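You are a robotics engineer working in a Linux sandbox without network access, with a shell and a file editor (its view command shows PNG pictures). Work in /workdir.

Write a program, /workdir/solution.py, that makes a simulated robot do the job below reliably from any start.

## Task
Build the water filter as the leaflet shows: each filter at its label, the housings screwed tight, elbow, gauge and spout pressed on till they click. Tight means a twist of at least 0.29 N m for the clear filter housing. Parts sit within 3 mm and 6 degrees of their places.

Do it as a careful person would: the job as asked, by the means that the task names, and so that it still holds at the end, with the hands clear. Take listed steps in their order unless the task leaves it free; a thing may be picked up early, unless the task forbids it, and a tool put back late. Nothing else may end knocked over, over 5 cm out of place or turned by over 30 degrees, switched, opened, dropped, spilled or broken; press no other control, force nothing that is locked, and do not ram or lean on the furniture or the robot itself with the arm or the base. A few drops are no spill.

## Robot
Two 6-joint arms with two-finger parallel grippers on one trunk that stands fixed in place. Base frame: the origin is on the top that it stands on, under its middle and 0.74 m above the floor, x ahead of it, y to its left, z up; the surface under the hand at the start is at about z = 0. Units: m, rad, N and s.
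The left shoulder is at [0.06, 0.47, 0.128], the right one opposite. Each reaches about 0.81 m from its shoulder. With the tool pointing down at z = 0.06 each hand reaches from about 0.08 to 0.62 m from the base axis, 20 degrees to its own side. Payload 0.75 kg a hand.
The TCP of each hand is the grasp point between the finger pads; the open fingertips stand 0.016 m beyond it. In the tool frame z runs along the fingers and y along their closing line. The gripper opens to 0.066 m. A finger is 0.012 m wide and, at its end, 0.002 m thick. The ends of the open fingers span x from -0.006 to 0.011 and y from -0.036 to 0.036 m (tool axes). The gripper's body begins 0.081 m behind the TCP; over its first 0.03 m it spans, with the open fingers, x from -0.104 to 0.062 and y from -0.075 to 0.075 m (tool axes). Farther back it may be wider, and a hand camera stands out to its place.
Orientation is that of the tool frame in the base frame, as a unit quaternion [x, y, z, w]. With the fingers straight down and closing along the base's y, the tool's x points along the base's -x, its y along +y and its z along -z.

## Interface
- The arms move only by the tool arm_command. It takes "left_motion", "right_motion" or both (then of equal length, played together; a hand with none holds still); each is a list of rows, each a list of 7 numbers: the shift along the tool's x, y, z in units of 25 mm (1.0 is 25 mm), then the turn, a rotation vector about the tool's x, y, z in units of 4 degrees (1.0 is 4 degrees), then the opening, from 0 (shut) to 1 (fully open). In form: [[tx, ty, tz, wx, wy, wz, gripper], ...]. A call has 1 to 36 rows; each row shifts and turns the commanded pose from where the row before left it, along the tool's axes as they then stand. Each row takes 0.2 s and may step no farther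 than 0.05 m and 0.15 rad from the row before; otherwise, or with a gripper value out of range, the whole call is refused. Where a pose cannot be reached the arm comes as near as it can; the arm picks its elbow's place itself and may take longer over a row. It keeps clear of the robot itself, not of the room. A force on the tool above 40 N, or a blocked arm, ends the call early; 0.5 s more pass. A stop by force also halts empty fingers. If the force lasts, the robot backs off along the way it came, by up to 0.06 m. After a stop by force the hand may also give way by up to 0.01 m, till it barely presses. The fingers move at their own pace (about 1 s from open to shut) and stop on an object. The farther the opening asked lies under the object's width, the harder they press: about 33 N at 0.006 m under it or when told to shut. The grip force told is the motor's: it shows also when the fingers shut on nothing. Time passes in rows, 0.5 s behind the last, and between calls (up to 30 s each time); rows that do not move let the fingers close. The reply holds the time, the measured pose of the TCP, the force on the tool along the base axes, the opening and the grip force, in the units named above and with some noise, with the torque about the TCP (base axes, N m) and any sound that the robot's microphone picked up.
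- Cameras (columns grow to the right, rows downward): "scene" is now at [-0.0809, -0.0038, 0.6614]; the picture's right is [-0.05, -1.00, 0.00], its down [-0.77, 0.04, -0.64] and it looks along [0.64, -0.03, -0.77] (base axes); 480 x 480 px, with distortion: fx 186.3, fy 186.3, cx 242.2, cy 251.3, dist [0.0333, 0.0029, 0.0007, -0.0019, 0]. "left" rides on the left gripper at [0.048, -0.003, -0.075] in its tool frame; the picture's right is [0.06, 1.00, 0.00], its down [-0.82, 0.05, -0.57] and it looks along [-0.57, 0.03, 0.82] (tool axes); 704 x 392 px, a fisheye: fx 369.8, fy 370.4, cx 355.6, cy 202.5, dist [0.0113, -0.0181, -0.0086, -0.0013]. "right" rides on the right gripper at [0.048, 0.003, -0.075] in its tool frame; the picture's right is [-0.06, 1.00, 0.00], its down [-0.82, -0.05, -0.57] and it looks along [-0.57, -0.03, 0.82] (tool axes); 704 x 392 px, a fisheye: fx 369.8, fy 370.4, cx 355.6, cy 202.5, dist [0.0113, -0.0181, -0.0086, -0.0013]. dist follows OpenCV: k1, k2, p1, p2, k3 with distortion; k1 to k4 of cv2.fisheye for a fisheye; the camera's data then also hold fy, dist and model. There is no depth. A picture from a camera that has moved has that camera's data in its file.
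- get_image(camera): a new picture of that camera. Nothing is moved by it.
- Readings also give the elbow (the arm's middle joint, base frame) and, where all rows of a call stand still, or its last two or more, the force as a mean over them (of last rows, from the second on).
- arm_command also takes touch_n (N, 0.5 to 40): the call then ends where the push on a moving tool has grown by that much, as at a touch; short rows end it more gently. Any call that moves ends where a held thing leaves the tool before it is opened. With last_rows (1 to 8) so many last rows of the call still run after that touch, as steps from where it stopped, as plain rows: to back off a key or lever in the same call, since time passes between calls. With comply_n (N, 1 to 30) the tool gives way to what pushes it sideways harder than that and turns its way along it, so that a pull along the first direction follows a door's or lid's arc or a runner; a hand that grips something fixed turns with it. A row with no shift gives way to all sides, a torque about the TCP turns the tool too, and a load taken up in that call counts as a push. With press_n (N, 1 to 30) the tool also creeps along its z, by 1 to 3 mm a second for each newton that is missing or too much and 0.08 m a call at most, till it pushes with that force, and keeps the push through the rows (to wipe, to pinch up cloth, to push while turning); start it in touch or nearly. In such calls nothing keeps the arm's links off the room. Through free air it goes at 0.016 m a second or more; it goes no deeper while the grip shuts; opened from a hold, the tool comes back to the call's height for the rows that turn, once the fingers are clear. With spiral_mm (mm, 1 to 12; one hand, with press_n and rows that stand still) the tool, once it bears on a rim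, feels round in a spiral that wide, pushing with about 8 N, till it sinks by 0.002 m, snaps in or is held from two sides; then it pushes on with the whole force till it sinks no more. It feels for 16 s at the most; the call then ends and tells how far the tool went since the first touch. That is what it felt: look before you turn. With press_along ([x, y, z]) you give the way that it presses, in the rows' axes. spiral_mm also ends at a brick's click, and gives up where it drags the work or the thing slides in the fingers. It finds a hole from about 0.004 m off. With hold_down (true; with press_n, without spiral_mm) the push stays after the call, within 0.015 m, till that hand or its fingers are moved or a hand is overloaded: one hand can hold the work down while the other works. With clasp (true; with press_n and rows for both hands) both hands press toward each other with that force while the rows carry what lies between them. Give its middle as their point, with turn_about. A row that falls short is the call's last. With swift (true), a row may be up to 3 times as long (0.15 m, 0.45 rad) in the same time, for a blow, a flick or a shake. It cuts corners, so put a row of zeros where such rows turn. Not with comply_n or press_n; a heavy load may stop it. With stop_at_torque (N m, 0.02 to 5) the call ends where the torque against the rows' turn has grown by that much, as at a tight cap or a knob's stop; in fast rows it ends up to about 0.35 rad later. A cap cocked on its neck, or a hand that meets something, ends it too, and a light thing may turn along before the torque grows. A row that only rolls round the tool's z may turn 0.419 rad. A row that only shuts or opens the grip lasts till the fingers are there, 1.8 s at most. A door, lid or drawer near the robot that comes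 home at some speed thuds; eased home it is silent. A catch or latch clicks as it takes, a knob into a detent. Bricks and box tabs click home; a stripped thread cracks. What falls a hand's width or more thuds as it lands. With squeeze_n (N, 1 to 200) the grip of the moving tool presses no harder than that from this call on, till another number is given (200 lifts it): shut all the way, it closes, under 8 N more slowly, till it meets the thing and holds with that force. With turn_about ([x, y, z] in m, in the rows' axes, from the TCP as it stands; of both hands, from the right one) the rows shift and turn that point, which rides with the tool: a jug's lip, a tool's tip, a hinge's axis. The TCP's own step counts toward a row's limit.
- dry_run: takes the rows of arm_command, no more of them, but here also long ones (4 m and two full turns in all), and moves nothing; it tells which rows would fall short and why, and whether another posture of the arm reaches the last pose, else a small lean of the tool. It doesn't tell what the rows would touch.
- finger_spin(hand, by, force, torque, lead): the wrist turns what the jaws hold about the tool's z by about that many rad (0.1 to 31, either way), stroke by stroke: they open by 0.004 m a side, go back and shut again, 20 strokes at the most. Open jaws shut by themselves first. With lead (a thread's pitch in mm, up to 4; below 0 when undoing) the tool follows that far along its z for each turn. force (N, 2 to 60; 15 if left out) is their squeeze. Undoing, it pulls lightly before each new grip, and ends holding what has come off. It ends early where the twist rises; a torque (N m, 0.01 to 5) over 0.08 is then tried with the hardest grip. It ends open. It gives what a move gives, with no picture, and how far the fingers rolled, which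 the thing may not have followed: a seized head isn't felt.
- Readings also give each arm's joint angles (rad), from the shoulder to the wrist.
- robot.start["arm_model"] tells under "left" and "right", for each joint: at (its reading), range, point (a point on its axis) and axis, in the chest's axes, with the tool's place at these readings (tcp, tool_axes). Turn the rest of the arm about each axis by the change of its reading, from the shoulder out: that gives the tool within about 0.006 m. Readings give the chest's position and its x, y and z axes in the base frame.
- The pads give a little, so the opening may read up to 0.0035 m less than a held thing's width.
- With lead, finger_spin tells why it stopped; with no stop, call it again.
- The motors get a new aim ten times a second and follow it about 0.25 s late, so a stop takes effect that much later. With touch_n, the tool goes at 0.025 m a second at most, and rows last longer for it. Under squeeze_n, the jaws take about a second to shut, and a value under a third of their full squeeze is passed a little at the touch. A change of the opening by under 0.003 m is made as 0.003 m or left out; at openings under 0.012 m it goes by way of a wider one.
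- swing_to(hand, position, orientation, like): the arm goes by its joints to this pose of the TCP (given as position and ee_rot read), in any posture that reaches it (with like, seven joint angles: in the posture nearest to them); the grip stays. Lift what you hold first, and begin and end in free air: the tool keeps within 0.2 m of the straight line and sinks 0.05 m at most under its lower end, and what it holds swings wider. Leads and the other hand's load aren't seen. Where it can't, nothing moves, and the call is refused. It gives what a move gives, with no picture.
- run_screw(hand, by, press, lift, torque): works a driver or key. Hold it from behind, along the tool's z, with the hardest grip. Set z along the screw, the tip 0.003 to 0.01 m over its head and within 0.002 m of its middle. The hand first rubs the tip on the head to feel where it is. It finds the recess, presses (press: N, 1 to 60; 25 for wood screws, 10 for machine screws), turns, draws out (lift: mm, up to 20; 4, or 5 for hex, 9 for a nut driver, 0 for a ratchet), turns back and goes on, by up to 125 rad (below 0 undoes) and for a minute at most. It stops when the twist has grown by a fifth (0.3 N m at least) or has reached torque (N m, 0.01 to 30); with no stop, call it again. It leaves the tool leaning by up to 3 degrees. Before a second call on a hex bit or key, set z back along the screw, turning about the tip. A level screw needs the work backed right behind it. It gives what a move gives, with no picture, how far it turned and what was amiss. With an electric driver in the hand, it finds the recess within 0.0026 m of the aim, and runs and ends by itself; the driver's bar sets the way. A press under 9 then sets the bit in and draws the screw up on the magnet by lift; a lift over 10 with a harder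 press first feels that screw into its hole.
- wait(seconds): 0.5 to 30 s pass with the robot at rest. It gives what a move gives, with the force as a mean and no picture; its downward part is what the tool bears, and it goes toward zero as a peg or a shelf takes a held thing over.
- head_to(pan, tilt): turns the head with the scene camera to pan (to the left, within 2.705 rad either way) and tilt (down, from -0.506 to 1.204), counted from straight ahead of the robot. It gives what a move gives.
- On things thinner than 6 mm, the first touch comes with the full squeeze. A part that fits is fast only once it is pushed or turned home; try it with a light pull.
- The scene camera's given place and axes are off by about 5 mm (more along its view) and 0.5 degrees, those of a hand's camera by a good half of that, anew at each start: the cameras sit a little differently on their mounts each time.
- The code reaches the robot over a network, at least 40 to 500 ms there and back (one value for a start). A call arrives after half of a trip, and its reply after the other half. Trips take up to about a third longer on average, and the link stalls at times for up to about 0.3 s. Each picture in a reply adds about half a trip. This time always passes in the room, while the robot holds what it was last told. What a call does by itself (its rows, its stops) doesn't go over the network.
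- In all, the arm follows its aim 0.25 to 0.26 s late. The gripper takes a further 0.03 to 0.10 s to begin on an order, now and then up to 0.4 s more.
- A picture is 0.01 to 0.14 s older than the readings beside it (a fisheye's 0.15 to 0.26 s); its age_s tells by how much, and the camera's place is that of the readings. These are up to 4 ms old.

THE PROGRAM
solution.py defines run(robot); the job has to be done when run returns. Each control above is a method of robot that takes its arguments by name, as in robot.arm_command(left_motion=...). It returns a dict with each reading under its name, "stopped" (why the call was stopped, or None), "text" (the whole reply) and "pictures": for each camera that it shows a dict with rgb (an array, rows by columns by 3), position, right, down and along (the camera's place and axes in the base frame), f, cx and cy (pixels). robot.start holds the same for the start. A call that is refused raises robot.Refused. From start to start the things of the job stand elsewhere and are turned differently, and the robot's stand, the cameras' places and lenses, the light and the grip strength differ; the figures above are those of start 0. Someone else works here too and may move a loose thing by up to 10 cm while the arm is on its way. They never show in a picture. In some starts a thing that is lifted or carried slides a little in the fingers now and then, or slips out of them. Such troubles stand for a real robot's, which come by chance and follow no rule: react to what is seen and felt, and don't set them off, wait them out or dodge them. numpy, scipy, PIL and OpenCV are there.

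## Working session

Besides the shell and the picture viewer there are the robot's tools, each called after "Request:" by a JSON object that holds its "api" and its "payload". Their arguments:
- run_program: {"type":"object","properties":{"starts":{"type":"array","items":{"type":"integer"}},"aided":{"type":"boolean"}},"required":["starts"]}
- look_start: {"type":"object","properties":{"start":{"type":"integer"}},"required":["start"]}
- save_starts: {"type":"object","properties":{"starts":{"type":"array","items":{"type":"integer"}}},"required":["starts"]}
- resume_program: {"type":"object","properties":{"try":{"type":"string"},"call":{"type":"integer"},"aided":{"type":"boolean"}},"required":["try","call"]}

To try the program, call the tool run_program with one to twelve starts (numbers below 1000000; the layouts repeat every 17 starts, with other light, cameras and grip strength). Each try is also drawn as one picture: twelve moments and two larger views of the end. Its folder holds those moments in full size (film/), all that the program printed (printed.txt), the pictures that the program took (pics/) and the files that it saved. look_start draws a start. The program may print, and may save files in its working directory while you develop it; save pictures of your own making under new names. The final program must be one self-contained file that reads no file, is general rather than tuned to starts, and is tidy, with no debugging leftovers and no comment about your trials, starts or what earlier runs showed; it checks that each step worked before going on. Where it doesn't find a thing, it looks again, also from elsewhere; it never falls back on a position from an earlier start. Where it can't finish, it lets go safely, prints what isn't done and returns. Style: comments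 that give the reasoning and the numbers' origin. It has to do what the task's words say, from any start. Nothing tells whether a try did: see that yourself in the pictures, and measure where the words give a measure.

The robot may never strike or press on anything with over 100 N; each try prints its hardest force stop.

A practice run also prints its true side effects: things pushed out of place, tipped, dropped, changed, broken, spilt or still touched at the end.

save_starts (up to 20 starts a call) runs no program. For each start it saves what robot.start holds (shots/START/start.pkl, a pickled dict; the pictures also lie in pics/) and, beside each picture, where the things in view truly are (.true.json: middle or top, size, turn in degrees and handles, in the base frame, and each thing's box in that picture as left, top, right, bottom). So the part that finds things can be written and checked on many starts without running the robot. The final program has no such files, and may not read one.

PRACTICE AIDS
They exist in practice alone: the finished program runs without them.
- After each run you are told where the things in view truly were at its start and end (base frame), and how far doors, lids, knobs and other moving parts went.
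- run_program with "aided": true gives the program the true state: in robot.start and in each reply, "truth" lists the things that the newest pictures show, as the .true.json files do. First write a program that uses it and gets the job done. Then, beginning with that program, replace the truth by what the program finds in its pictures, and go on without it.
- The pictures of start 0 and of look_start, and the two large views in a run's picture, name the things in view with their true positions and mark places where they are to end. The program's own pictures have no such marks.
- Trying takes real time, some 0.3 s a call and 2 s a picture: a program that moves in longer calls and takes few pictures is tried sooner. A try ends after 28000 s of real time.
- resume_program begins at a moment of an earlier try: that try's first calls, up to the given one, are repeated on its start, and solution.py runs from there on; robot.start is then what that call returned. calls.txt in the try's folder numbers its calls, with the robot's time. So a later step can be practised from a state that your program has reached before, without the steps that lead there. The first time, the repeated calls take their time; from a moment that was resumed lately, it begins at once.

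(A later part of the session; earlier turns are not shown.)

View /tmp/a.png

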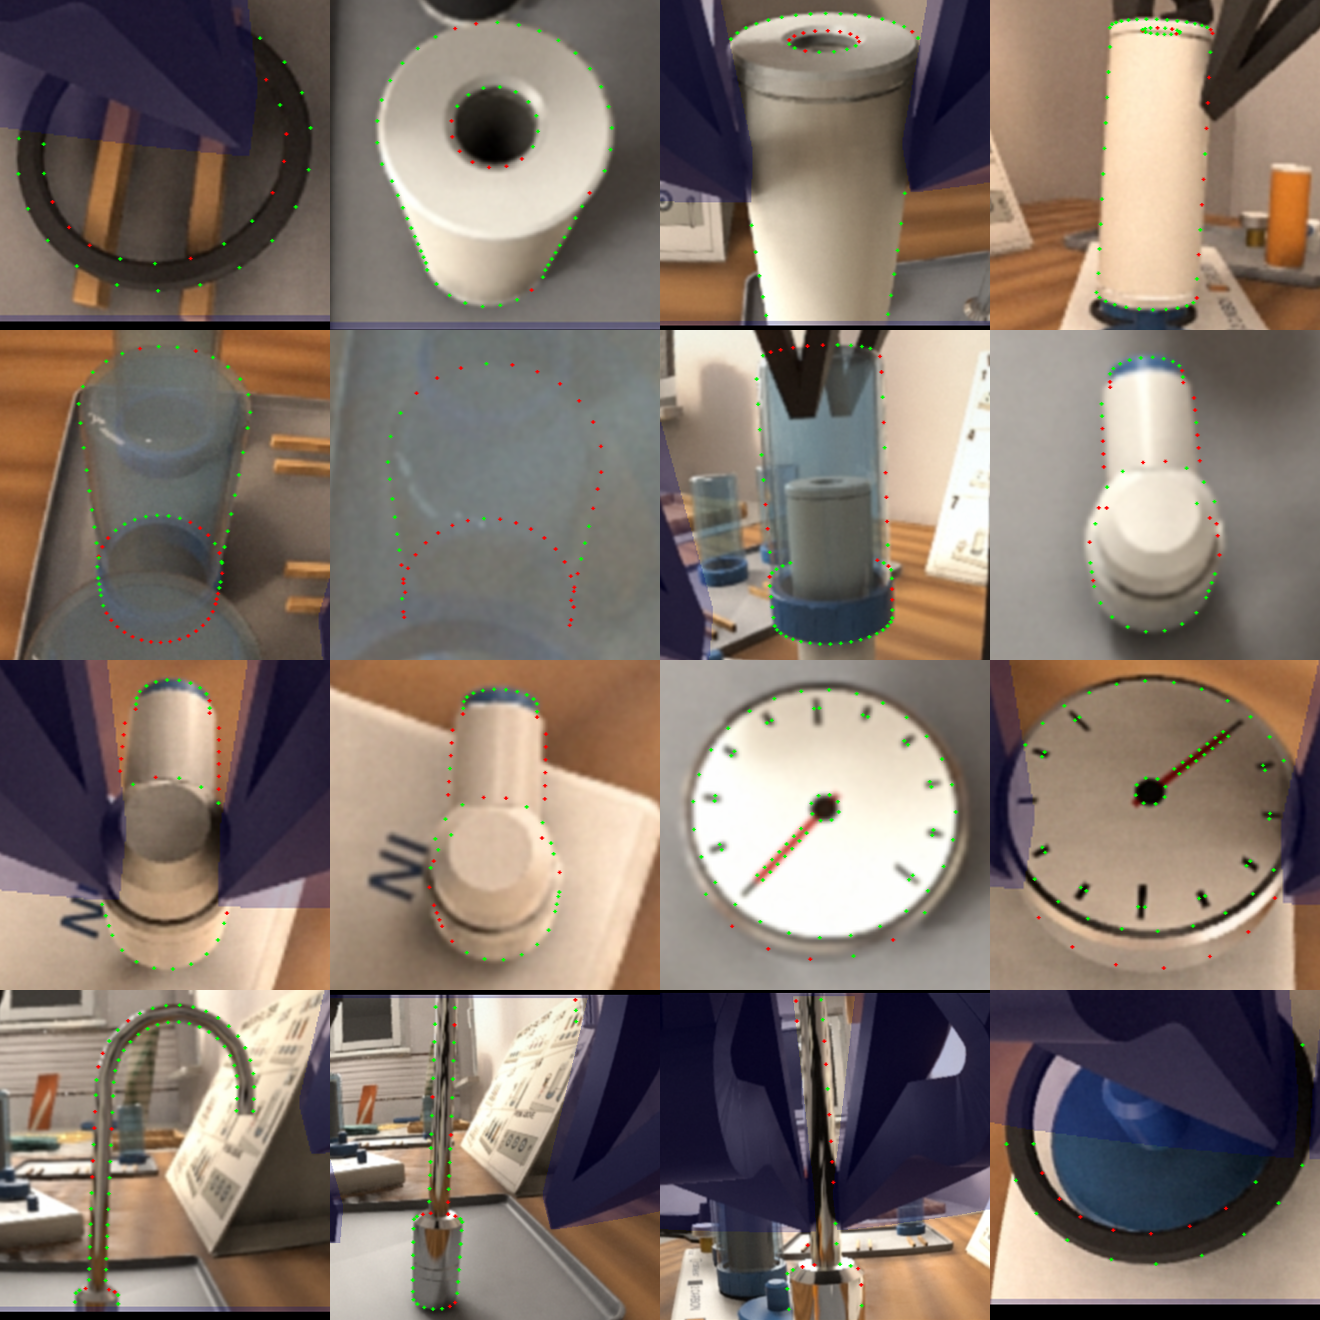

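```bash
cd /workdir && ls -la . src dev && cat src/10_geom.py src/20_shapes.py
```

```text
.:
total 64
drwxr-xr-x  9 agent agent  4096 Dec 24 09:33 .
drwxr-xr-x 22 root  root   4096 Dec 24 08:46 ..
drwxr-xr-x  2 agent agent  4096 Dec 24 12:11 __pycache__
drwxr-xr-x  2 agent agent  4096 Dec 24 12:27 dev
-rwxr-xr-x  1 agent agent   604 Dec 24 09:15 mkexp.sh
drwxr-xr-x  2 agent agent  4096 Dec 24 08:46 pics
drwxr-xr-x 22 agent agent  4096 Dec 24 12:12 runs
drwxr-xr-x 19 agent agent  4096 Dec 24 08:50 shots
-rw-r--r--  1 agent agent 16943 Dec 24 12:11 solution.py
drwxr-xr-x  2 agent agent  4096 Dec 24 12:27 src
drwxr-xr-x  3 agent agent  4096 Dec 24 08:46 start0
-rw-r--r--  1 agent agent   635 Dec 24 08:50 summ.py

dev:
total 448
drwxr-xr-x 2 agent agent   4096 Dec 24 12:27 .
drwxr-xr-x 9 agent agent   4096 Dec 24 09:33 ..
-rw-r--r-- 1 agent agent    895 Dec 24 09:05 a1.py
-rw-r--r-- 1 agent agent    506 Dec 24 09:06 a2.py
-rw-r--r-- 1 agent agent   1173 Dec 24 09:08 a3.py
-rw-r--r-- 1 agent agent   1695 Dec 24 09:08 a4.py
-rw-r--r-- 1 agent agent   1584 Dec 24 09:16 a5.py
-rw-r--r-- 1 agent agent    643 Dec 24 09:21 a6.py
-rw-r--r-- 1 agent agent    417 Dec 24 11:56 b1.py
-rw-r--r-- 1 agent agent    920 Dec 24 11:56 b2.py
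-rw-r--r-- 1 agent agent    985 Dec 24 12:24 b3.py
-rw-r--r-- 1 agent agent    752 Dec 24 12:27 c1.py
-rw-r--r-- 1 agent agent 171093 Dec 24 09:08 cal.pkl
-rw-r--r-- 1 agent agent   1115 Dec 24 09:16 cals.py
-rw-r--r-- 1 agent agent    719 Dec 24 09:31 crop.py
-rw-r--r-- 1 agent agent    882 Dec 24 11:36 devlib.py
-rw-r--r-- 1 agent agent   1208 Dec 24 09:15 e1.py
-rw-r--r-- 1 agent agent   1784 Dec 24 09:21 e2.py
-rw-r--r-- 1 agent agent   2290 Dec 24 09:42 e3.py
-rw-r--r-- 1 agent agent   1821 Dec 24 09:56 e4.py
-rw-r--r-- 1 agent agent   1196 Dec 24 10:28 e5.py
-rw-r--r-- 1 agent agent   2953 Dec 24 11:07 e6.py
-rw-r--r-- 1 agent agent   1577 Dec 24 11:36 e7.py
-rw-r--r-- 1 agent agent   2078 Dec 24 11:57 e8.py
-rw-r--r-- 1 agent agent    983 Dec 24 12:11 e9.py
-rw-r--r-- 1 agent agent   2368 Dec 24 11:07 explib.py
-rw-r--r-- 1 agent agent   5903 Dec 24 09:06 fit0.py
-rw-r--r-- 1 agent agent   1706 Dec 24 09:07 fit1.py
-rw-r--r-- 1 agent agent   1421 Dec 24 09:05 kin.py
-rw-r--r-- 1 agent agent   2225 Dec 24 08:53 lib0.py
-rw-r--r-- 1 agent agent    665 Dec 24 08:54 mont.py
-rwxr-xr-x 1 agent agent    221 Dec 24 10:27 out.sh
-rw-r--r-- 1 agent agent   1886 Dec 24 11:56 pre.py
-rw-r--r-- 1 agent agent   2933 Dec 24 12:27 pre2.py
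-rw-r--r-- 1 agent agent  69548 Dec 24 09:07 res0.pkl
-rw-r--r-- 1 agent agent  69883 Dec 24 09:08 res1.pkl
-rw-r--r-- 1 agent agent   1916 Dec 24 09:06 vis0.py

src:
total 44
drwxr-xr-x 2 agent agent  4096 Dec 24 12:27 .
drwxr-xr-x 9 agent agent  4096 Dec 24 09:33 ..
-rw-r--r-- 1 agent agent  1984 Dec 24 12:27 10_geom.py
-rw-r--r-- 1 agent agent 10782 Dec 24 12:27 20_shapes.py
-rw-r--r-- 1 agent agent  9898 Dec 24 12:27 25_vision.py
-rw-r--r-- 1 agent agent  7914 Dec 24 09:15 30_arm.py
import copy
import itertools

import cv2
import numpy as np
from scipy.optimize import least_squares
from scipy.spatial.transform import Rotation

MM = 0.001
DEG = np.pi / 180
UP = np.array([0.0, 0.0, 1.0])


# ------------------------------------------------------------------ poses
# A pose is a 4 x 4 matrix; the helpers also take stacks of them.

def shift(x=0.0, y=0.0, z=0.0):
    xyz = np.stack(np.broadcast_arrays(x, y, z), -1)
    pose = np.tile(np.eye(4), xyz.shape[:-1] + (1, 1))
    pose[..., :3, 3] = xyz
    return pose


def turn(axis, angle):
    i, j = {"x": (1, 2), "y": (2, 0), "z": (0, 1)}[axis]
    pose = np.tile(np.eye(4), np.shape(angle) + (1, 1))
    pose[..., i, i] = pose[..., j, j] = np.cos(angle)
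    pose[..., j, i] = np.sin(angle)
    pose[..., i, j] = -np.sin(angle)
    return pose


def inverse(pose):
    return np.linalg.inv(pose)


def apply(pose, points):
    return np.asarray(points) @ np.swapaxes(pose[..., :3, :3], -1, -2) + pose[..., None, :3, 3]


def from_vector(vector):
    """The pose of a shift and a rotation vector."""
    pose = shift(*vector[:3])
    pose[:3, :3] = cv2.Rodrigues(np.array(vector[3:6], float))[0]
    return pose


def to_vector(pose):
    return np.r_[pose[:3, 3], Rotation.from_matrix(pose[:3, :3]).as_rotvec()]


def blend(start, end, share):
    return start @ from_vector(to_vector(inverse(start) @ end) * share)


def yaw_of(pose):
    return np.arctan2(pose[1, 0], pose[0, 0])


def lean_of(pose):
    return np.arccos(np.clip(pose[2, 2], -1, 1))


def upright(pose):
    return shift(*pose[:3, 3]) @ turn("z", yaw_of(pose))


def wrap(angle):
    return (angle + np.pi) % (2 * np.pi) - np.pi


def norm(vectors):
    return np.linalg.norm(vectors, axis=-1)


def unit(vectors):
    return vectors / (norm(vectors)[..., None] + 1e-12)


def lattice(*axes):
    """All combinations of the values, one a row."""
    return np.stack(np.meshgrid(*axes, indexing="ij"), -1).reshape(-1, len(axes)).astype(float)


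# ------------------------------------------------------------------ shapes
# Sizes are given in mm; they were measured in close pictures of the parts and of the gripper.
# Each thing has its origin in the middle of its foot and z along its axis.

# How the inside of an edge differs from its outside, as weights on log(red, green, blue).
# Such ratios don't change with exposure or colour cast.
BLUE, RED, ANY = np.array([-1.0, 0, 1]), np.array([1.0, -1, 0]), np.zeros(3)
LIGHT, DARK = np.ones(3) / 3, -np.ones(3) / 3


def edge(points, along, outward, fan, contrast, radius=0.0):
    """Samples of an edge, one a row. It is an outline where the line of sight grazes its
    rounding (radius) at a normal that lies within fan degrees of outward."""
    rows = np.zeros((len(points), 14))
    rows[:, 0:3], rows[:, 3:6], rows[:, 6:9] = np.array(points) * MM, along, outward
    rows[:, 9], rows[:, 10], rows[:, 11:] = radius * MM, np.cos(fan * DEG), contrast
    return rows


def rim(radius, z, face, contrast, count=24, rounding=0.0):
    """A top (face 1), bottom (-1) or painted (0) circle; a radius below 0 makes it a hole's."""
    angle = (np.arange(count) + 0.5) * 2 * np.pi / count
    radial = np.c_[np.cos(angle), np.sin(angle), 0 * angle]
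    return edge(radial * (radius - rounding) + [0, 0, z - face * rounding], np.cross(UP, radial),
                unit(radial + face * UP), 45 if face else 90, contrast, rounding)


def tube(points, radius, contrast):
    along = unit(np.gradient(np.array(points, float), axis=0))
    return np.vstack([edge(points, side * along, 0, 180, contrast, radius) for side in (1, -1)])


def wall(radius, low, high, contrast, count=4):
    return tube(np.linspace([0, 0, low], [0, 0, high], count), radius, contrast)


def border(corners, face, contrast, step, rounding=0.0):
    """The sides of a polygon whose corners run anticlockwise as seen from above."""
    sides = []
    for start, end in zip(np.array(corners, float), np.roll(corners, -1, 0)):
        outward = unit(np.cross(end - start, UP))
        points = np.linspace(start, end, int(norm(end - start) / step) + 2)[1:-1]
        sides.append(edge(points - rounding * (outward + UP), unit(end - start),
                          unit(outward + face * UP), 45 if face else 90, contrast, rounding))
    return np.vstack(sides)


def oblong(x, y, half_x, half_y, z):
    return [(x + i * half_x, y + j * half_y, z) for i, j in ((-1, -1), (1, -1), (1, 1), (-1, 1))]


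def put(pose, rows):
    rows = rows.copy()
    rows[:, :9] = (rows[:, :9].reshape(-1, 3) @ pose[:3, :3].T).reshape(-1, 9)
    rows[:, :3] += pose[:3, 3]
    return rows


def box(x, y, z, pose=np.eye(4)):
    """A solid is a pose and (half sizes, radius of its upright corners)."""
    spans = np.array([x, y, z]) * MM
    return pose @ shift(*spans.mean(1)), np.r_[np.ptp(spans, axis=1) / 2, 0]


def rod(start, end, radius):
    start, end = np.array(start) * MM, np.array(end) * MM
    x, y, z = unit(end - start)
    pose = shift(*(start + end) / 2) @ turn("z", np.arctan2(y, x)) @ turn("y", np.arccos(z))
    return pose, np.array([radius * MM, radius * MM, norm(end - start) / 2, radius * MM])


def post(radius, low, high, x=0.0, y=0.0):
    return rod((x, y, low), (x, y, high), radius)


def distance(points, solids, within=0.06):
    """Signed distance from each point to the nearest solid, cut off at within."""
    flat = points.reshape(-1, 3)
    nearest = np.full(len(flat), within)
    for pose, size in solids:
        over = np.abs((flat - pose[:3, 3]) @ pose[:3, :3]) - size[:3]
        near = np.flatnonzero((over[:, 0] < within) & (over[:, 1] < within) & (over[:, 2] < within))
        if len(near):
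            x, y, z = over[near].T
            side = corner_distance(x + size[3], y + size[3]) - size[3]
            nearest[near] = np.minimum(nearest[near], corner_distance(side, z))
    return nearest.reshape(points.shape[:-1])


def corner_distance(a, b):
    return np.hypot(np.maximum(a, 0), np.maximum(b, 0)) + np.minimum(np.maximum(a, b), 0)


def skin(solids, step=12 * MM):
    """Points on the surfaces of solids."""
    points = []
    for pose, size in solids:
        grid = lattice(*[np.linspace(-1, 1, int(2 * half / step) + 2) for half in size[:3]])
        grid = grid[np.abs(grid).max(1) == 1]
        if size[3]:
            grid[:, :2] *= (np.abs(grid[:, :2]).max(1) / (norm(grid[:, :2]) + 1e-9))[:, None]
        points.append(apply(pose, grid * size[:3]))
    return np.vstack(points)


class Kind:
    """What a sort of thing looks like, what room it takes, and where it may be pinched.

    core: the edges that are the same however it is turned; rest: the others.
    pinches: (point between the pads, azimuth of the hand in degrees, width there).
    """

    def __init__(self, core, rest, solids, pinches=(), tilts=(0, 15, 30, 45), opaque=None):
        self.core = np.vstack(core) if core else None
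        self.edges = np.vstack(core + rest)
        self.round = not rest
        self.solids = solids
        self.opaque = solids if opaque is None else opaque
        self.pinches, self.tilts = pinches, tilts
        self.skin = skin(solids) if pinches else None
        self.height = self.edges[:, 2].max()


PLATE, SOCKET, PIN, NIPPLE = 34, 52, 68, 48            # heights on the base, from the table
SOCKETS = [(-90, 0), (0, 0), (90, 0)]                  # its origin is under the middle socket
LABELS = [(-121, -49), (-31, -49), (59, -49)]          # the coloured squares
NIPPLES = [(-170, 18), (-170, -32), (170, 0)]          # IN, GAUGE, OUT
ALL_ROUND = range(0, 360, 15)


def stud(x, y, radius, top, count):
    return put(shift(x * MM, y * MM), np.vstack([
        rim(radius, top, 1, BLUE, count, 1.5), rim(radius, PLATE, -1, BLUE, count),
        wall(radius, PLATE + 6, top - 3, BLUE, 3)]))


BASE = Kind(
    [stud(0, 0, 23.2, SOCKET, 32)],
    [stud(x, y, 23.2, SOCKET, 32) for x, y in SOCKETS[::2]]
    + [stud(x, y, 5, NIPPLE, 10) for x, y in NIPPLES]
    + [border(oblong(x, y, 7.3, 7.3, PLATE), 0, DARK, 3.5) for x, y in LABELS]
    + [border(oblong(0, -12, 200, 55, PLATE), 1, BLUE, 12, 4)],
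    [box((-200, 200), (-67, 43), (0, PLATE))]
    + [post(radius, PLATE, top, x, y) for x, y in SOCKETS for radius, top in ((23, SOCKET), (6, PIN))]
    + [post(5, PLATE, NIPPLE, x, y) for x, y in NIPPLES])

RING = Kind(
    [rim(radius, z, face, DARK, 24, 1) for radius in (28.5, -24) for z, face in ((4, 1), (0, -1))],
    [], [post(28.5, 0, 4)],
    [((-26.25 * np.sin(a * DEG), 26.25 * np.cos(a * DEG), 2), a + flip, 4.5)
     for flip in (0, 180) for a in ALL_ROUND])

FILTER = Kind(
    [rim(19, 100, 1, LIGHT, 32, 1), rim(7, 99, 0, DARK, 16), wall(18.5, 8, 92, ANY, 10),
     rim(19, 0, -1, ANY, 24, 1)],
    [], [post(19, 0, 100)], [((0, 0, 80), a, 37) for a in ALL_ROUND])

HOUSING = Kind(
    [rim(28.5, 22, 1, BLUE, 32), rim(28.5, 0, -1, BLUE, 40), wall(28.5, 3, 19, BLUE),
     wall(27, 35, 112, ANY, 8), rim(27, 122, 1, ANY, 24, 5)],
    [], [post(28.5, 0, 22), post(27, 22, 122)], [((0, 0, 100), a, 54) for a in ALL_ROUND],
    opaque=[post(28.5, 0, 22)])

ELBOW_ARM = shift(z=26.5 * MM) @ turn("y", -np.pi / 2)
ELBOW = Kind(
    [rim(8.5, 36, 1, LIGHT, 16, 2), rim(10.5, 0, -1, LIGHT, 20), wall(10.5, 3, 15, LIGHT, 3),
     rim(10.5, 18, 1, LIGHT, 20, 1)],
    [put(ELBOW_ARM, np.vstack([wall(7.5, 11, 22, LIGHT, 6), rim(6, 27, 1, BLUE, 20),
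                               wall(6, 25, 26, BLUE, 2)]))],
    [post(10.5, 0, 18), post(8.5, 18, 36), rod((0, 0, 26.5), (-27, 0, 26.5), 7)],
    [((0, 0, 28), a, 17) for a in (0, 180)] + [((-9.25, 0, 27), a, 35.5) for a in (90, 270)])

DIAL = [turn("z", (225 - 27 * k) * DEG) for k in range(11)]        # the needle rests on the first
GAUGE = Kind(
    [rim(18.5, 35.5, 0, LIGHT, 28), rim(2, 36, 0, DARK, 8), rim(20, 24, -1, ANY, 20),
     wall(10, 3, 18, ANY), rim(10, 0, -1, ANY, 12)],
    [put(DIAL[0], border(oblong(9, 0, 6, 0.5, 36), 0, RED, 1.6))]
    + [put(tick, border(oblong(15.5, 0, 1.5, 0.4, 35.5), 0, DARK, 2)) for tick in DIAL[1:]],
    [post(10, 0, 24), post(20, 24, 36)], [((0, 0, 29), a, 39) for a in ALL_ROUND])

NECK = [(0, -35 + 35 * np.cos(a), 151 + 35 * np.sin(a)) for a in np.linspace(0, np.pi, 19)]
NECK += [(0, -70, 145), (0, -70, 139)]
SPOUT = Kind(
    [wall(11, 3, 37, ANY, 6), rim(11, 0, -1, ANY, 16), rim(11, 41, 1, ANY, 16),
     wall(4.2, 50, 80, ANY, 6)],
    [wall(4.2, 88, 144, ANY, 8), tube(NECK, 4.2, ANY)],
    [post(11, 0, 43), post(4.2, 43, 151)] + [rod(a, b, 4.5) for a, b in zip(NECK[::4], NECK[4::4])],
    [((0, 0, z), a, 8) for z in (58, 105) for a in ALL_ROUND], tilts=(55, 65, 75))


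def tray(half_x, half_y, height):
    walls = [box((-half_x, half_x), (y - 2, y + 2), (0, height)) for y in (2 - half_y, half_y - 2)]
    walls += [box((x - 2, x + 2), (-half_y, half_y), (0, height)) for x in (2 - half_x, half_x - 2)]
    return Kind([], [border(oblong(0, 0, half_x, half_y, height / 2), 0, BLUE, 20)], walls)


LEFT_TRAY, RIGHT_TRAY = tray(140, 110, 13), tray(140, 100, 20)

# The leaflet leans back on an easel; its origin is under the middle of the easel.
LEAFLET = Kind(
    [], [border([(-96, -210, 2), (30, -210, 265), (30, 210, 265), (-96, 210, 2)], 0, LIGHT, 25)],
    [box((0, 150), (-215, 215), (0, 297), shift(-0.102) @ turn("y", 25.5 * DEG))])

# The gripper in the tool's frame: rail, camera, side box with its bracket, motor, wrist.
HAND = [box((-20, 21), (-76, 76), (-100, -74)), box((21, 64), (-12, 12), (-93, -72)),
        box((-112, -62), (-24, 24), (-141, -95)), box((-62, -40), (-14, 14), (-135, -110)),
        box((-40, 15), (-25, 25), (-140, -86)), post(42, -232, -140)]
# Sections of a finger: z, then its span in x, and in y counted from its pad outward.
FINGER = np.array([[14.5, -3, 8, 0, 2.5], [-10, -14, 17, 2, 13], [-42, -27, 29, 5, 25],
                   [-74, -21, 21, 5, 25]]) * MM
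TIP = 14.5 * MM                                        # where the fingers end, found by touch


def finger(side, gap):
    """Points on the left (side 1) or right (-1) finger."""
    heights = np.array([14.5, 8, 0, -10, -21, -32, -42, -53, -64, -74]) * MM
    points = []
    for z in heights:
        x0, x1, y0, y1 = [np.interp(-z, -FINGER[:, 0], column) for column in FINGER.T[1:]]
        across = np.linspace(x0, x1, int((x1 - x0) / (14 * MM)) + 2)
        points.append(lattice(across, side * (gap / 2 + np.array([y0, y1])), [z]))
    return np.vstack(points)


class Thing:
    def __init__(self, name, kind, pose=None):
        self.name, self.kind, self.pose = name, kind, pose

    @property
    def place(self):
        return self.pose[:3, 3]

    def solids(self, opaque=False):
        return [(self.pose @ pose, size)
                for pose, size in (self.kind.opaque if opaque else self.kind.solids)]
```

```bash
cd /workdir && cat src/25_vision.py src/30_arm.py
```

```text
# ------------------------------------------------------------------ vision
# Things are found by laying their outlines over the pictures: score() tries many poses
# roughly, fit() draws one of them onto the edges to a fraction of a pixel.

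class View:
    """A picture, with the true pose of its camera."""

    def __init__(self, picture, pose, fingers=()):
        self.pose = pose
        self.focal = np.float32([picture["f"], picture["fy"]])
        self.centre = np.float32([picture["cx"], picture["cy"]])
        self.dist, self.fisheye = np.float32(picture["dist"]), picture["model"] == "fisheye"
        # The offset keeps the grain of nearly black pixels from counting as contrast.
        self.colour = cv2.GaussianBlur(picture["rgb"].astype(np.float32), (0, 0), 0.7) + 12
        self.log = np.log(self.colour)
        self.clear = np.zeros(self.colour.shape[:2], np.uint8)
        self.clear[1:-1, 1:-1] = 1
        for points in fingers:
            cv2.fillConvexPoly(self.clear, cv2.convexHull(self.project(points).astype(np.int32)), 0)
        self.clear = cv2.erode(self.clear, np.ones((7, 7), np.uint8))
        self.screens = []                              # solids of the other arm at that time

    def project(self, points):
        return self.pixels(*np.moveaxis((points - self.pose[:3, 3]) @ self.pose[:3, :3], -1, 0))

    def pixels(self, x, y, z):
        k = self.dist
        if self.fisheye:
            off = np.sqrt(x * x + y * y) + 1e-9
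            angle = np.arctan2(off, z)
            s = np.minimum(angle, 1.2) ** 2
            gain = angle * (1 + s * (k[0] + s * (k[1] + s * (k[2] + s * k[3])))) / off
            x, y = x * gain, y * gain
        else:
            x, y = np.clip([x, y] / np.maximum(z, 1e-3), -3, 3)
            s = x * x + y * y
            gain = 1 + s * (k[0] + s * (k[1] + s * k[4]))
            x, y = (x * gain + 2 * k[2] * x * y + k[3] * (s + 2 * x * x),
                    y * gain + 2 * k[3] * x * y + k[2] * (s + 2 * y * y))
        return np.stack([x * self.focal[0] + self.centre[0], y * self.focal[1] + self.centre[1]], -1)


def sample(image, pixels):
    return cv2.remap(image, np.float32(pixels), None, cv2.INTER_LINEAR)


def outline(edges, poses):
    """For a thing at these poses in a camera's frame: the outline's points, its outward normals,
    its tangents (each coordinate x poses x samples), and which samples are outline at all."""
    edges, poses = np.float32(edges), np.float32(poses)
    turned = np.moveaxis(poses[:, :3, :3], 1, 0)
    centre = turned @ edges[:, 0:3].T + poses[:, :3, 3].T[..., None]
    along, outward = turned @ edges[:, 3:6].T, turned @ edges[:, 6:9].T
    back = along * (centre * along).sum(0) - centre
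    span = np.sqrt((back * back).sum(0)) + 1e-6
    back /= span
    side = along[[1, 2, 0]] * back[[2, 0, 1]] - along[[2, 0, 1]] * back[[1, 2, 0]]
    sine = np.minimum(edges[:, 9] / span, 1)
    normal = back * sine + side * np.copysign(np.sqrt(1 - sine ** 2), (side * outward).sum(0) + 1e-6)
    shows = ((normal * outward).sum(0) > edges[:, 10]) & (sine < 0.8)
    return centre + normal * edges[:, 9], normal, along, shows


def score(edges, poses, views, blur):
    """From -1 to 1: how well the contrasts across the outline, probed blur metres to either
    side, are those expected. Contrast along an edge counts against it."""
    if len(poses) > 1000:
        return np.concatenate([score(edges, poses[k:k + 1000], views, blur)
                               for k in range(0, len(poses), 1000)])
    contrast, unsigned = np.float32(edges[:, 11:]), ~edges[:, 11:].any(1)
    total, count = 0, 0.15 * len(edges)
    for view in views:
        point, normal, along, shows = outline(edges, inverse(view.pose) @ poses)
        at = view.pixels(*point)
        out, on = view.pixels(*point + blur * normal) - at, view.pixels(*point + blur * along) - at
        step = sample(view.log, at - out) - sample(view.log, at + out)
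        answer = np.einsum("psc,sc->ps", step, contrast)
        if unsigned.any():
            drift = sample(view.log, at - on) - sample(view.log, at + on)
            answer = np.where(unsigned, (np.abs(step) - np.abs(drift)) @ np.float32(LIGHT), answer)
        shows &= sample(view.clear, at) > 0
        total = total + (np.clip(answer / 0.25, -1, 1) * shows).sum(1)
        count = count + shows.sum(1)
    return total / count


def best_poses(edges, poses, views, blur, count=1):
    """The best few poses. Of very many, most are first weeded out with a part of the edges."""
    if len(poses) > 1500:
        some = edges[np.linspace(0, len(edges) - 1, min(40, len(edges))).astype(int)]
        poses = poses[np.argsort(-score(some, poses, views, blur))[:600]]
    return poses[np.argsort(-score(edges, poses, views, blur))[:count]]


def in_sight(points, eye, solids):
    """Which of the points no solid hides from the eye."""
    shares = np.r_[0.008, 0.014, 0.022, 0.035, np.arange(0.05, 0.9, 0.04)]
    rays = points[:, None] + (eye - points)[:, None] * shares[:, None]
    return distance(rays, solids, 0.0).min(1) > -1 * MM


def visible_edges(thing, view, others):
    """The samples of the thing's outline that this view should show."""
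    edges = thing.kind.edges
    point, normal, _, shows = outline(edges, (inverse(view.pose) @ thing.pose)[None])
    shows = shows[0] & (sample(view.clear, view.pixels(*point))[0] > 0)
    screens = view.screens + [solid for other in others if other is not thing
                              for solid in other.solids(opaque=True)]
    if not thing.kind.round:
        screens = screens + thing.solids(opaque=True)
    beside = apply(view.pose, (point + 1.2 * MM * normal)[:, 0, shows].T)
    return edges[shows][in_sight(beside, view.pose[:3, 3], screens)]


def find_edges(edges, pose, view, reach):
    """Look up to reach pixels across the outline for the picture's edge. Gives the outline's
    points and normals, its pixels per metre, the edge's offset in pixels, and where one is."""
    point, normal, along, _ = outline(edges, (inverse(view.pose) @ pose)[None])
    at = view.pixels(*point)[0]
    out = (view.pixels(*point + MM * normal)[0] - at) / MM
    on = unit(view.pixels(*point + MM * along)[0] - at)[:, None]
    steps = np.arange(-reach - 2, reach + 2.1, 0.5)
    line = at[:, None] + unit(out)[:, None] * steps[:, None]
    colour = sum(sample(view.colour, line + k * on) for k in (-1.2, 0, 1.2)) / 3
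    slope = norm(colour[:, 5:-3] - colour[:, 3:-5])
    agrees = np.einsum("psc,pc->ps", np.log(colour[:, 1:-7] / colour[:, 7:-1]), edges[:, 11:])
    agrees[~edges[:, 11:].any(1)] = 1
    before, here, after = slope[:, :-2], slope[:, 1:-1], slope[:, 2:]
    steps = steps[5:-5]
    merit = (((here >= before) & (here > after) & (here > 4)) * np.sqrt(here)
             * np.clip(0.5 + agrees[:, 1:-1] / 0.15, 0.25, 1) / (1 + (steps / reach) ** 2))
    best = np.arange(len(edges)), merit.argmax(1)
    bend = np.minimum(before[best] - 2 * here[best] + after[best], -1e-6)
    offset = steps[best[1]] + 0.25 * np.clip((before[best] - after[best]) / bend, -1, 1)
    return (apply(view.pose, point[:, 0].T), normal[:, 0].T @ view.pose[:3, :3].T, norm(out),
            offset, merit[best] > 0)


def spread(across, height, lean, yaw):
    """How far a pose may be off (mm and degrees), as standard deviations in the base's axes."""
    return np.array([across * MM, across * MM, height * MM, lean * DEG, lean * DEG, yaw * DEG])


def nudge(pose, change):
    """Shift a pose, and turn it about its own origin, along the base's axes."""
    return shift(*pose[:3, 3]) @ from_vector(change) @ shift(*-pose[:3, 3]) @ pose


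def fit(spreads, views, others=(), reaches=(8, 5, 3), eye=spread(0.8, 0.8, 0.15, 0.15)):
    """Move the things (the keys of spreads) onto their edges. Each camera may be a little off too.

    Gives the share of the first thing's visible outline that lies on an edge, the covariance of
    all poses (the things', then the cameras'), and the cameras' poses.
    """
    things, views = list(spreads), [copy.copy(view) for view in views]
    bodies = things + views
    stiffness = np.concatenate(list(spreads.values()) + [eye] * len(views)) ** -2.0
    moved = np.zeros(len(stiffness))
    pairs = [(k, len(things) + v, visible_edges(thing, view, others))
             for k, thing in enumerate(things) for v, view in enumerate(views)]
    pairs = [pair for pair in pairs if len(pair[2])]
    if not pairs:
        return 0.0, np.diag(1 / stiffness), [view.pose for view in views]
    first = np.concatenate([np.full(len(edges), k == 0) for k, _, edges in pairs])
    for reach in reaches:
        blocks = []
        for k, v, edges in pairs:
            point, normal, scale, offset, found = find_edges(edges, bodies[k].pose, bodies[v], reach)
            block = np.zeros((len(edges), len(moved)))
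            for index, sign in ((k, 1), (v, -1)):
                lever = np.cross(point - bodies[index].pose[:3, 3], normal)
                block[:, 6 * index:6 * index + 6] = sign * scale[:, None] * np.c_[normal, lever]
            blocks.append((block, offset, found))
        slopes, offset, found = (np.concatenate(column) for column in zip(*blocks))
        change = np.zeros(len(moved))
        for width in np.geomspace(reach, max(reach / 5, 0.7), 5):      # outliers fade out
            weight = found / (1 + ((offset - slopes @ change) / width) ** 2) ** 2
            firmness = slopes.T @ (slopes * weight[:, None]) + np.diag(stiffness)
            change = np.linalg.solve(firmness, slopes.T @ (weight * offset) - stiffness * moved)
        moved += change
        for body, step in zip(bodies, change.reshape(-1, 6)):
            body.pose = nudge(body.pose, step)
    on_edge = found & (np.abs(offset - slopes @ change) < 1.2)
    return on_edge[first].sum() / (first.sum() + 4), np.linalg.inv(firmness), [v.pose for v in views]


# ------------------------------------------------------------------ arms

OPEN = 0.066


class Arm:
    """One arm: its kinematics, their calibration, and the moves that it makes.

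    Joints: waist, shoulder, elbow, forearm roll, wrist pitch, wrist roll, the rolls counted
    as on the right arm. Poses given to and by an Arm are true ones, not the motors' readings.
    """

    # Most of the half-width of each joint's friction dead band (rad), measured with small steps.
    DEAD_BAND = np.array([2.0, 10.0, 2.5, 0.7, 3.5, 3.5]) * 1e-3

    def __init__(self, link, side):
        self.link, self.side = link, side
        model = link.state["arm_model"][side]
        real = [0, 1, 3, 4, 5, 6]                       # the third joint listed cannot move
        points = np.array(model["point"]) + link.state["chest position"]
        way = model["axis"][0][2]
        self.real, self.sign = real, np.array([way, 1, 1, way, 1, way])
        self.limits = np.array(model["range"])[real]
        self.shoulder = points[1]
        self.upper = norm(points[3] - points[1])
        self.fore = norm(points[5] - points[3])
        self.hand = norm(np.array(model["tcp"]) - model["point"][5])
        waist = way * model["at"][0]
        out = (points[3] - points[1]) @ [np.cos(waist), np.sin(waist), 0]
        self.crook = np.arctan2(out, points[3, 2] - points[1, 2]) - model["at"][1]
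        tool = self.chain(np.array(model["at"])[real] * self.sign)[-1]
        self.mount = inverse(tool) @ camera_pose(link.state["pictures"][side])
        self.errors = np.zeros(18)
        self.gap = OPEN
        self.slack = np.zeros(6)

    # ---- kinematics

    def chain(self, q):
        """Poses of elbow, wrist and tool as the motors would read them."""
        q = np.moveaxis(q, -1, 0)
        elbow = (shift(*self.shoulder) @ turn("z", q[0]) @ turn("y", q[1] + self.crook)
                 @ shift(z=self.upper))
        wrist = elbow @ turn("y", q[2] - self.crook) @ shift(z=self.fore)
        tool = wrist @ turn("z", q[3]) @ turn("y", q[4]) @ turn("z", q[5]) @ shift(z=self.hand)
        return elbow, wrist, tool

    def unchain(self, tool):
        """Inverse of chain, elbow up and wrist bent down; NaN where out of reach."""
        wrist = tool[..., :3, 3] - self.hand * tool[..., :3, 2] - self.shoulder
        span = norm(wrist)
        cos = (span ** 2 - self.upper ** 2 - self.fore ** 2) / (2 * self.upper * self.fore)
        bend = np.where(np.abs(cos) < 1, np.arccos(np.clip(cos, -1, 1)), np.nan)
        waist = np.arctan2(wrist[..., 1], wrist[..., 0])
        lean = (np.arccos(wrist[..., 2] / span)
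                - np.arctan2(self.fore * np.sin(bend), self.upper + self.fore * np.cos(bend)))
        rest = turn("y", -lean - bend) @ turn("z", -waist) @ tool
        return np.stack([waist, lean - self.crook, bend + self.crook,
                         np.arctan2(rest[..., 1, 2], rest[..., 0, 2]),
                         np.arccos(np.clip(rest[..., 2, 2], -1, 1)),
                         np.arctan2(rest[..., 2, 1], -rest[..., 2, 0])], -1)

    def root(self, errors):
        return shift(*self.shoulder) @ from_vector(errors[6:12]) @ shift(*-self.shoulder)

    def tool_at(self, q, errors=None):
        errors = self.errors if errors is None else errors
        return self.root(errors) @ self.chain(q + errors[:6])[-1]

    def eye(self, errors=None):
        """The camera's pose in the tool's frame."""
        errors = self.errors if errors is None else errors
        return shift(*errors[12:15]) @ self.mount @ from_vector(np.r_[0, 0, 0, errors[15:18]])

    def joints_for(self, tool):
        return self.unchain(inverse(self.root(self.errors)) @ tool) - self.errors[:6]

    def jacobian(self, q, point):
        moved = self.tool_at(q + 1e-5 * np.eye(6)) @ inverse(self.tool_at(q))
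        return (apply(moved, [point])[:, 0] - point).T / 1e-5

    # ---- readings

    def reading(self, name):
        return np.array(self.link.state[f"{self.side}_{name}"])

    @property
    def q(self):
        """Joint angles; the position reading has finer steps than the angles, so it is used."""
        tool = self.chain(self.reading("joint angles")[self.real] * self.sign)[-1]
        tool[:3, 3] = self.reading("position")
        return self.unchain(tool)

    @property
    def tool(self):
        return self.tool_at(self.q)

    # ---- moves

    def sag(self, q):
        """Command less reading in the middle of the dead band: gravity bends the servos."""
        wrist = self.chain(q)[1][..., :2, 3] - self.shoulder[:2]
        sag = np.zeros(np.shape(q))
        sag[..., 1] = -0.036 * norm(wrist)
        sag[..., 2] = -0.007
        return sag

    def send(self, rows, **options):
        rows = [[float(value) for value in row] for row in rows]
        for first in range(0, len(rows), 36):
            reply = self.link.call("arm_command", **{self.side + "_motion": rows[first:first + 36]},
                                   **options)
            if reply["stopped"]:
                break
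        return reply["stopped"]

    def play(self, aims, rest=0, **options):
        """One row for each joint vector in aims."""
        aims = np.vstack([self.q + self.slack, aims])
        poses = self.chain(aims + self.sag(aims))[-1]
        units = np.repeat([0.025, 4 * DEG], 3)
        rows = [[*to_vector(step) / units, self.gap / OPEN]
                for step in inverse(poses[:-1]) @ poses[1:]]
        stopped = self.send(rows + [[0] * 6 + [self.gap / OPEN]] * rest, **options)
        self.slack = np.zeros(6) if stopped else aims[-1] - self.q
        return stopped

    def follow(self, path, rest=0, **options):
        """Run through joint vectors in free air, leading each joint by its dead band."""
        steps = np.diff(np.vstack([self.q, path]), axis=0)
        slack, aims = self.slack, []
        for q, step in zip(path, steps):
            slack = np.clip(slack + step * self.DEAD_BAND / 1e-3, -self.DEAD_BAND, self.DEAD_BAND)
            aims.append(q + slack)
        stopped = self.play(aims, rest, **options)
        self.slack = np.where(np.abs(steps[-1]) > 0.01, slack,
                              np.clip(self.slack, -self.DEAD_BAND, self.DEAD_BAND))
        return stopped

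    def line(self, tool, step=0.02, rest=0, **options):
        """Straight move of the tool, step metres a row."""
        start = self.tool
        way = to_vector(inverse(start) @ tool)
        count = int(np.ceil(max(norm(way[:3]) / step, norm(way[3:]) / 0.1, 1e-6)))
        path = self.joints_for(np.array([blend(start, tool, (k + 1) / count) for k in range(count)]))
        return self.follow(path, rest, **options)

    def settle(self, tool, point=(0, 0, 0), across=0.6 * MM, height=1.0 * MM, tries=8):
        """Correct until the given point of the tool's frame is where that pose puts it."""
        for attempt in range(tries + 1):
            miss = (apply(self.tool, [point]) - apply(tool, [point]))[0]
            LOG('    settle',attempt,np.round(miss*1000,1)) #DEV
            if norm(miss[:2]) < across and abs(miss[2]) < height or attempt == tries:
                return miss
            self.line(tool)

    def jaws(self, gap, **options):
        self.gap = gap
        self.send([[0] * 6 + [gap / OPEN]], **options)
        return float(self.reading("finger_gap"))


class Link:
    """The robot, with its latest readings."""

    def __init__(self, robot):
        self.robot = robot
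        self.state = dict(robot.start)

    def call(self, name, **arguments):
        reply = getattr(self.robot, name)(**arguments)
        self.state.update(reply)
        DEVCALL(name,arguments,reply) #DEV
        return reply


def camera_pose(picture):
    pose = shift(*picture["position"])
    axes = np.array([picture["right"], picture["down"], picture["along"]]).T
    pose[:3, :3] = Rotation.from_matrix(axes).as_matrix()
    return pose
```

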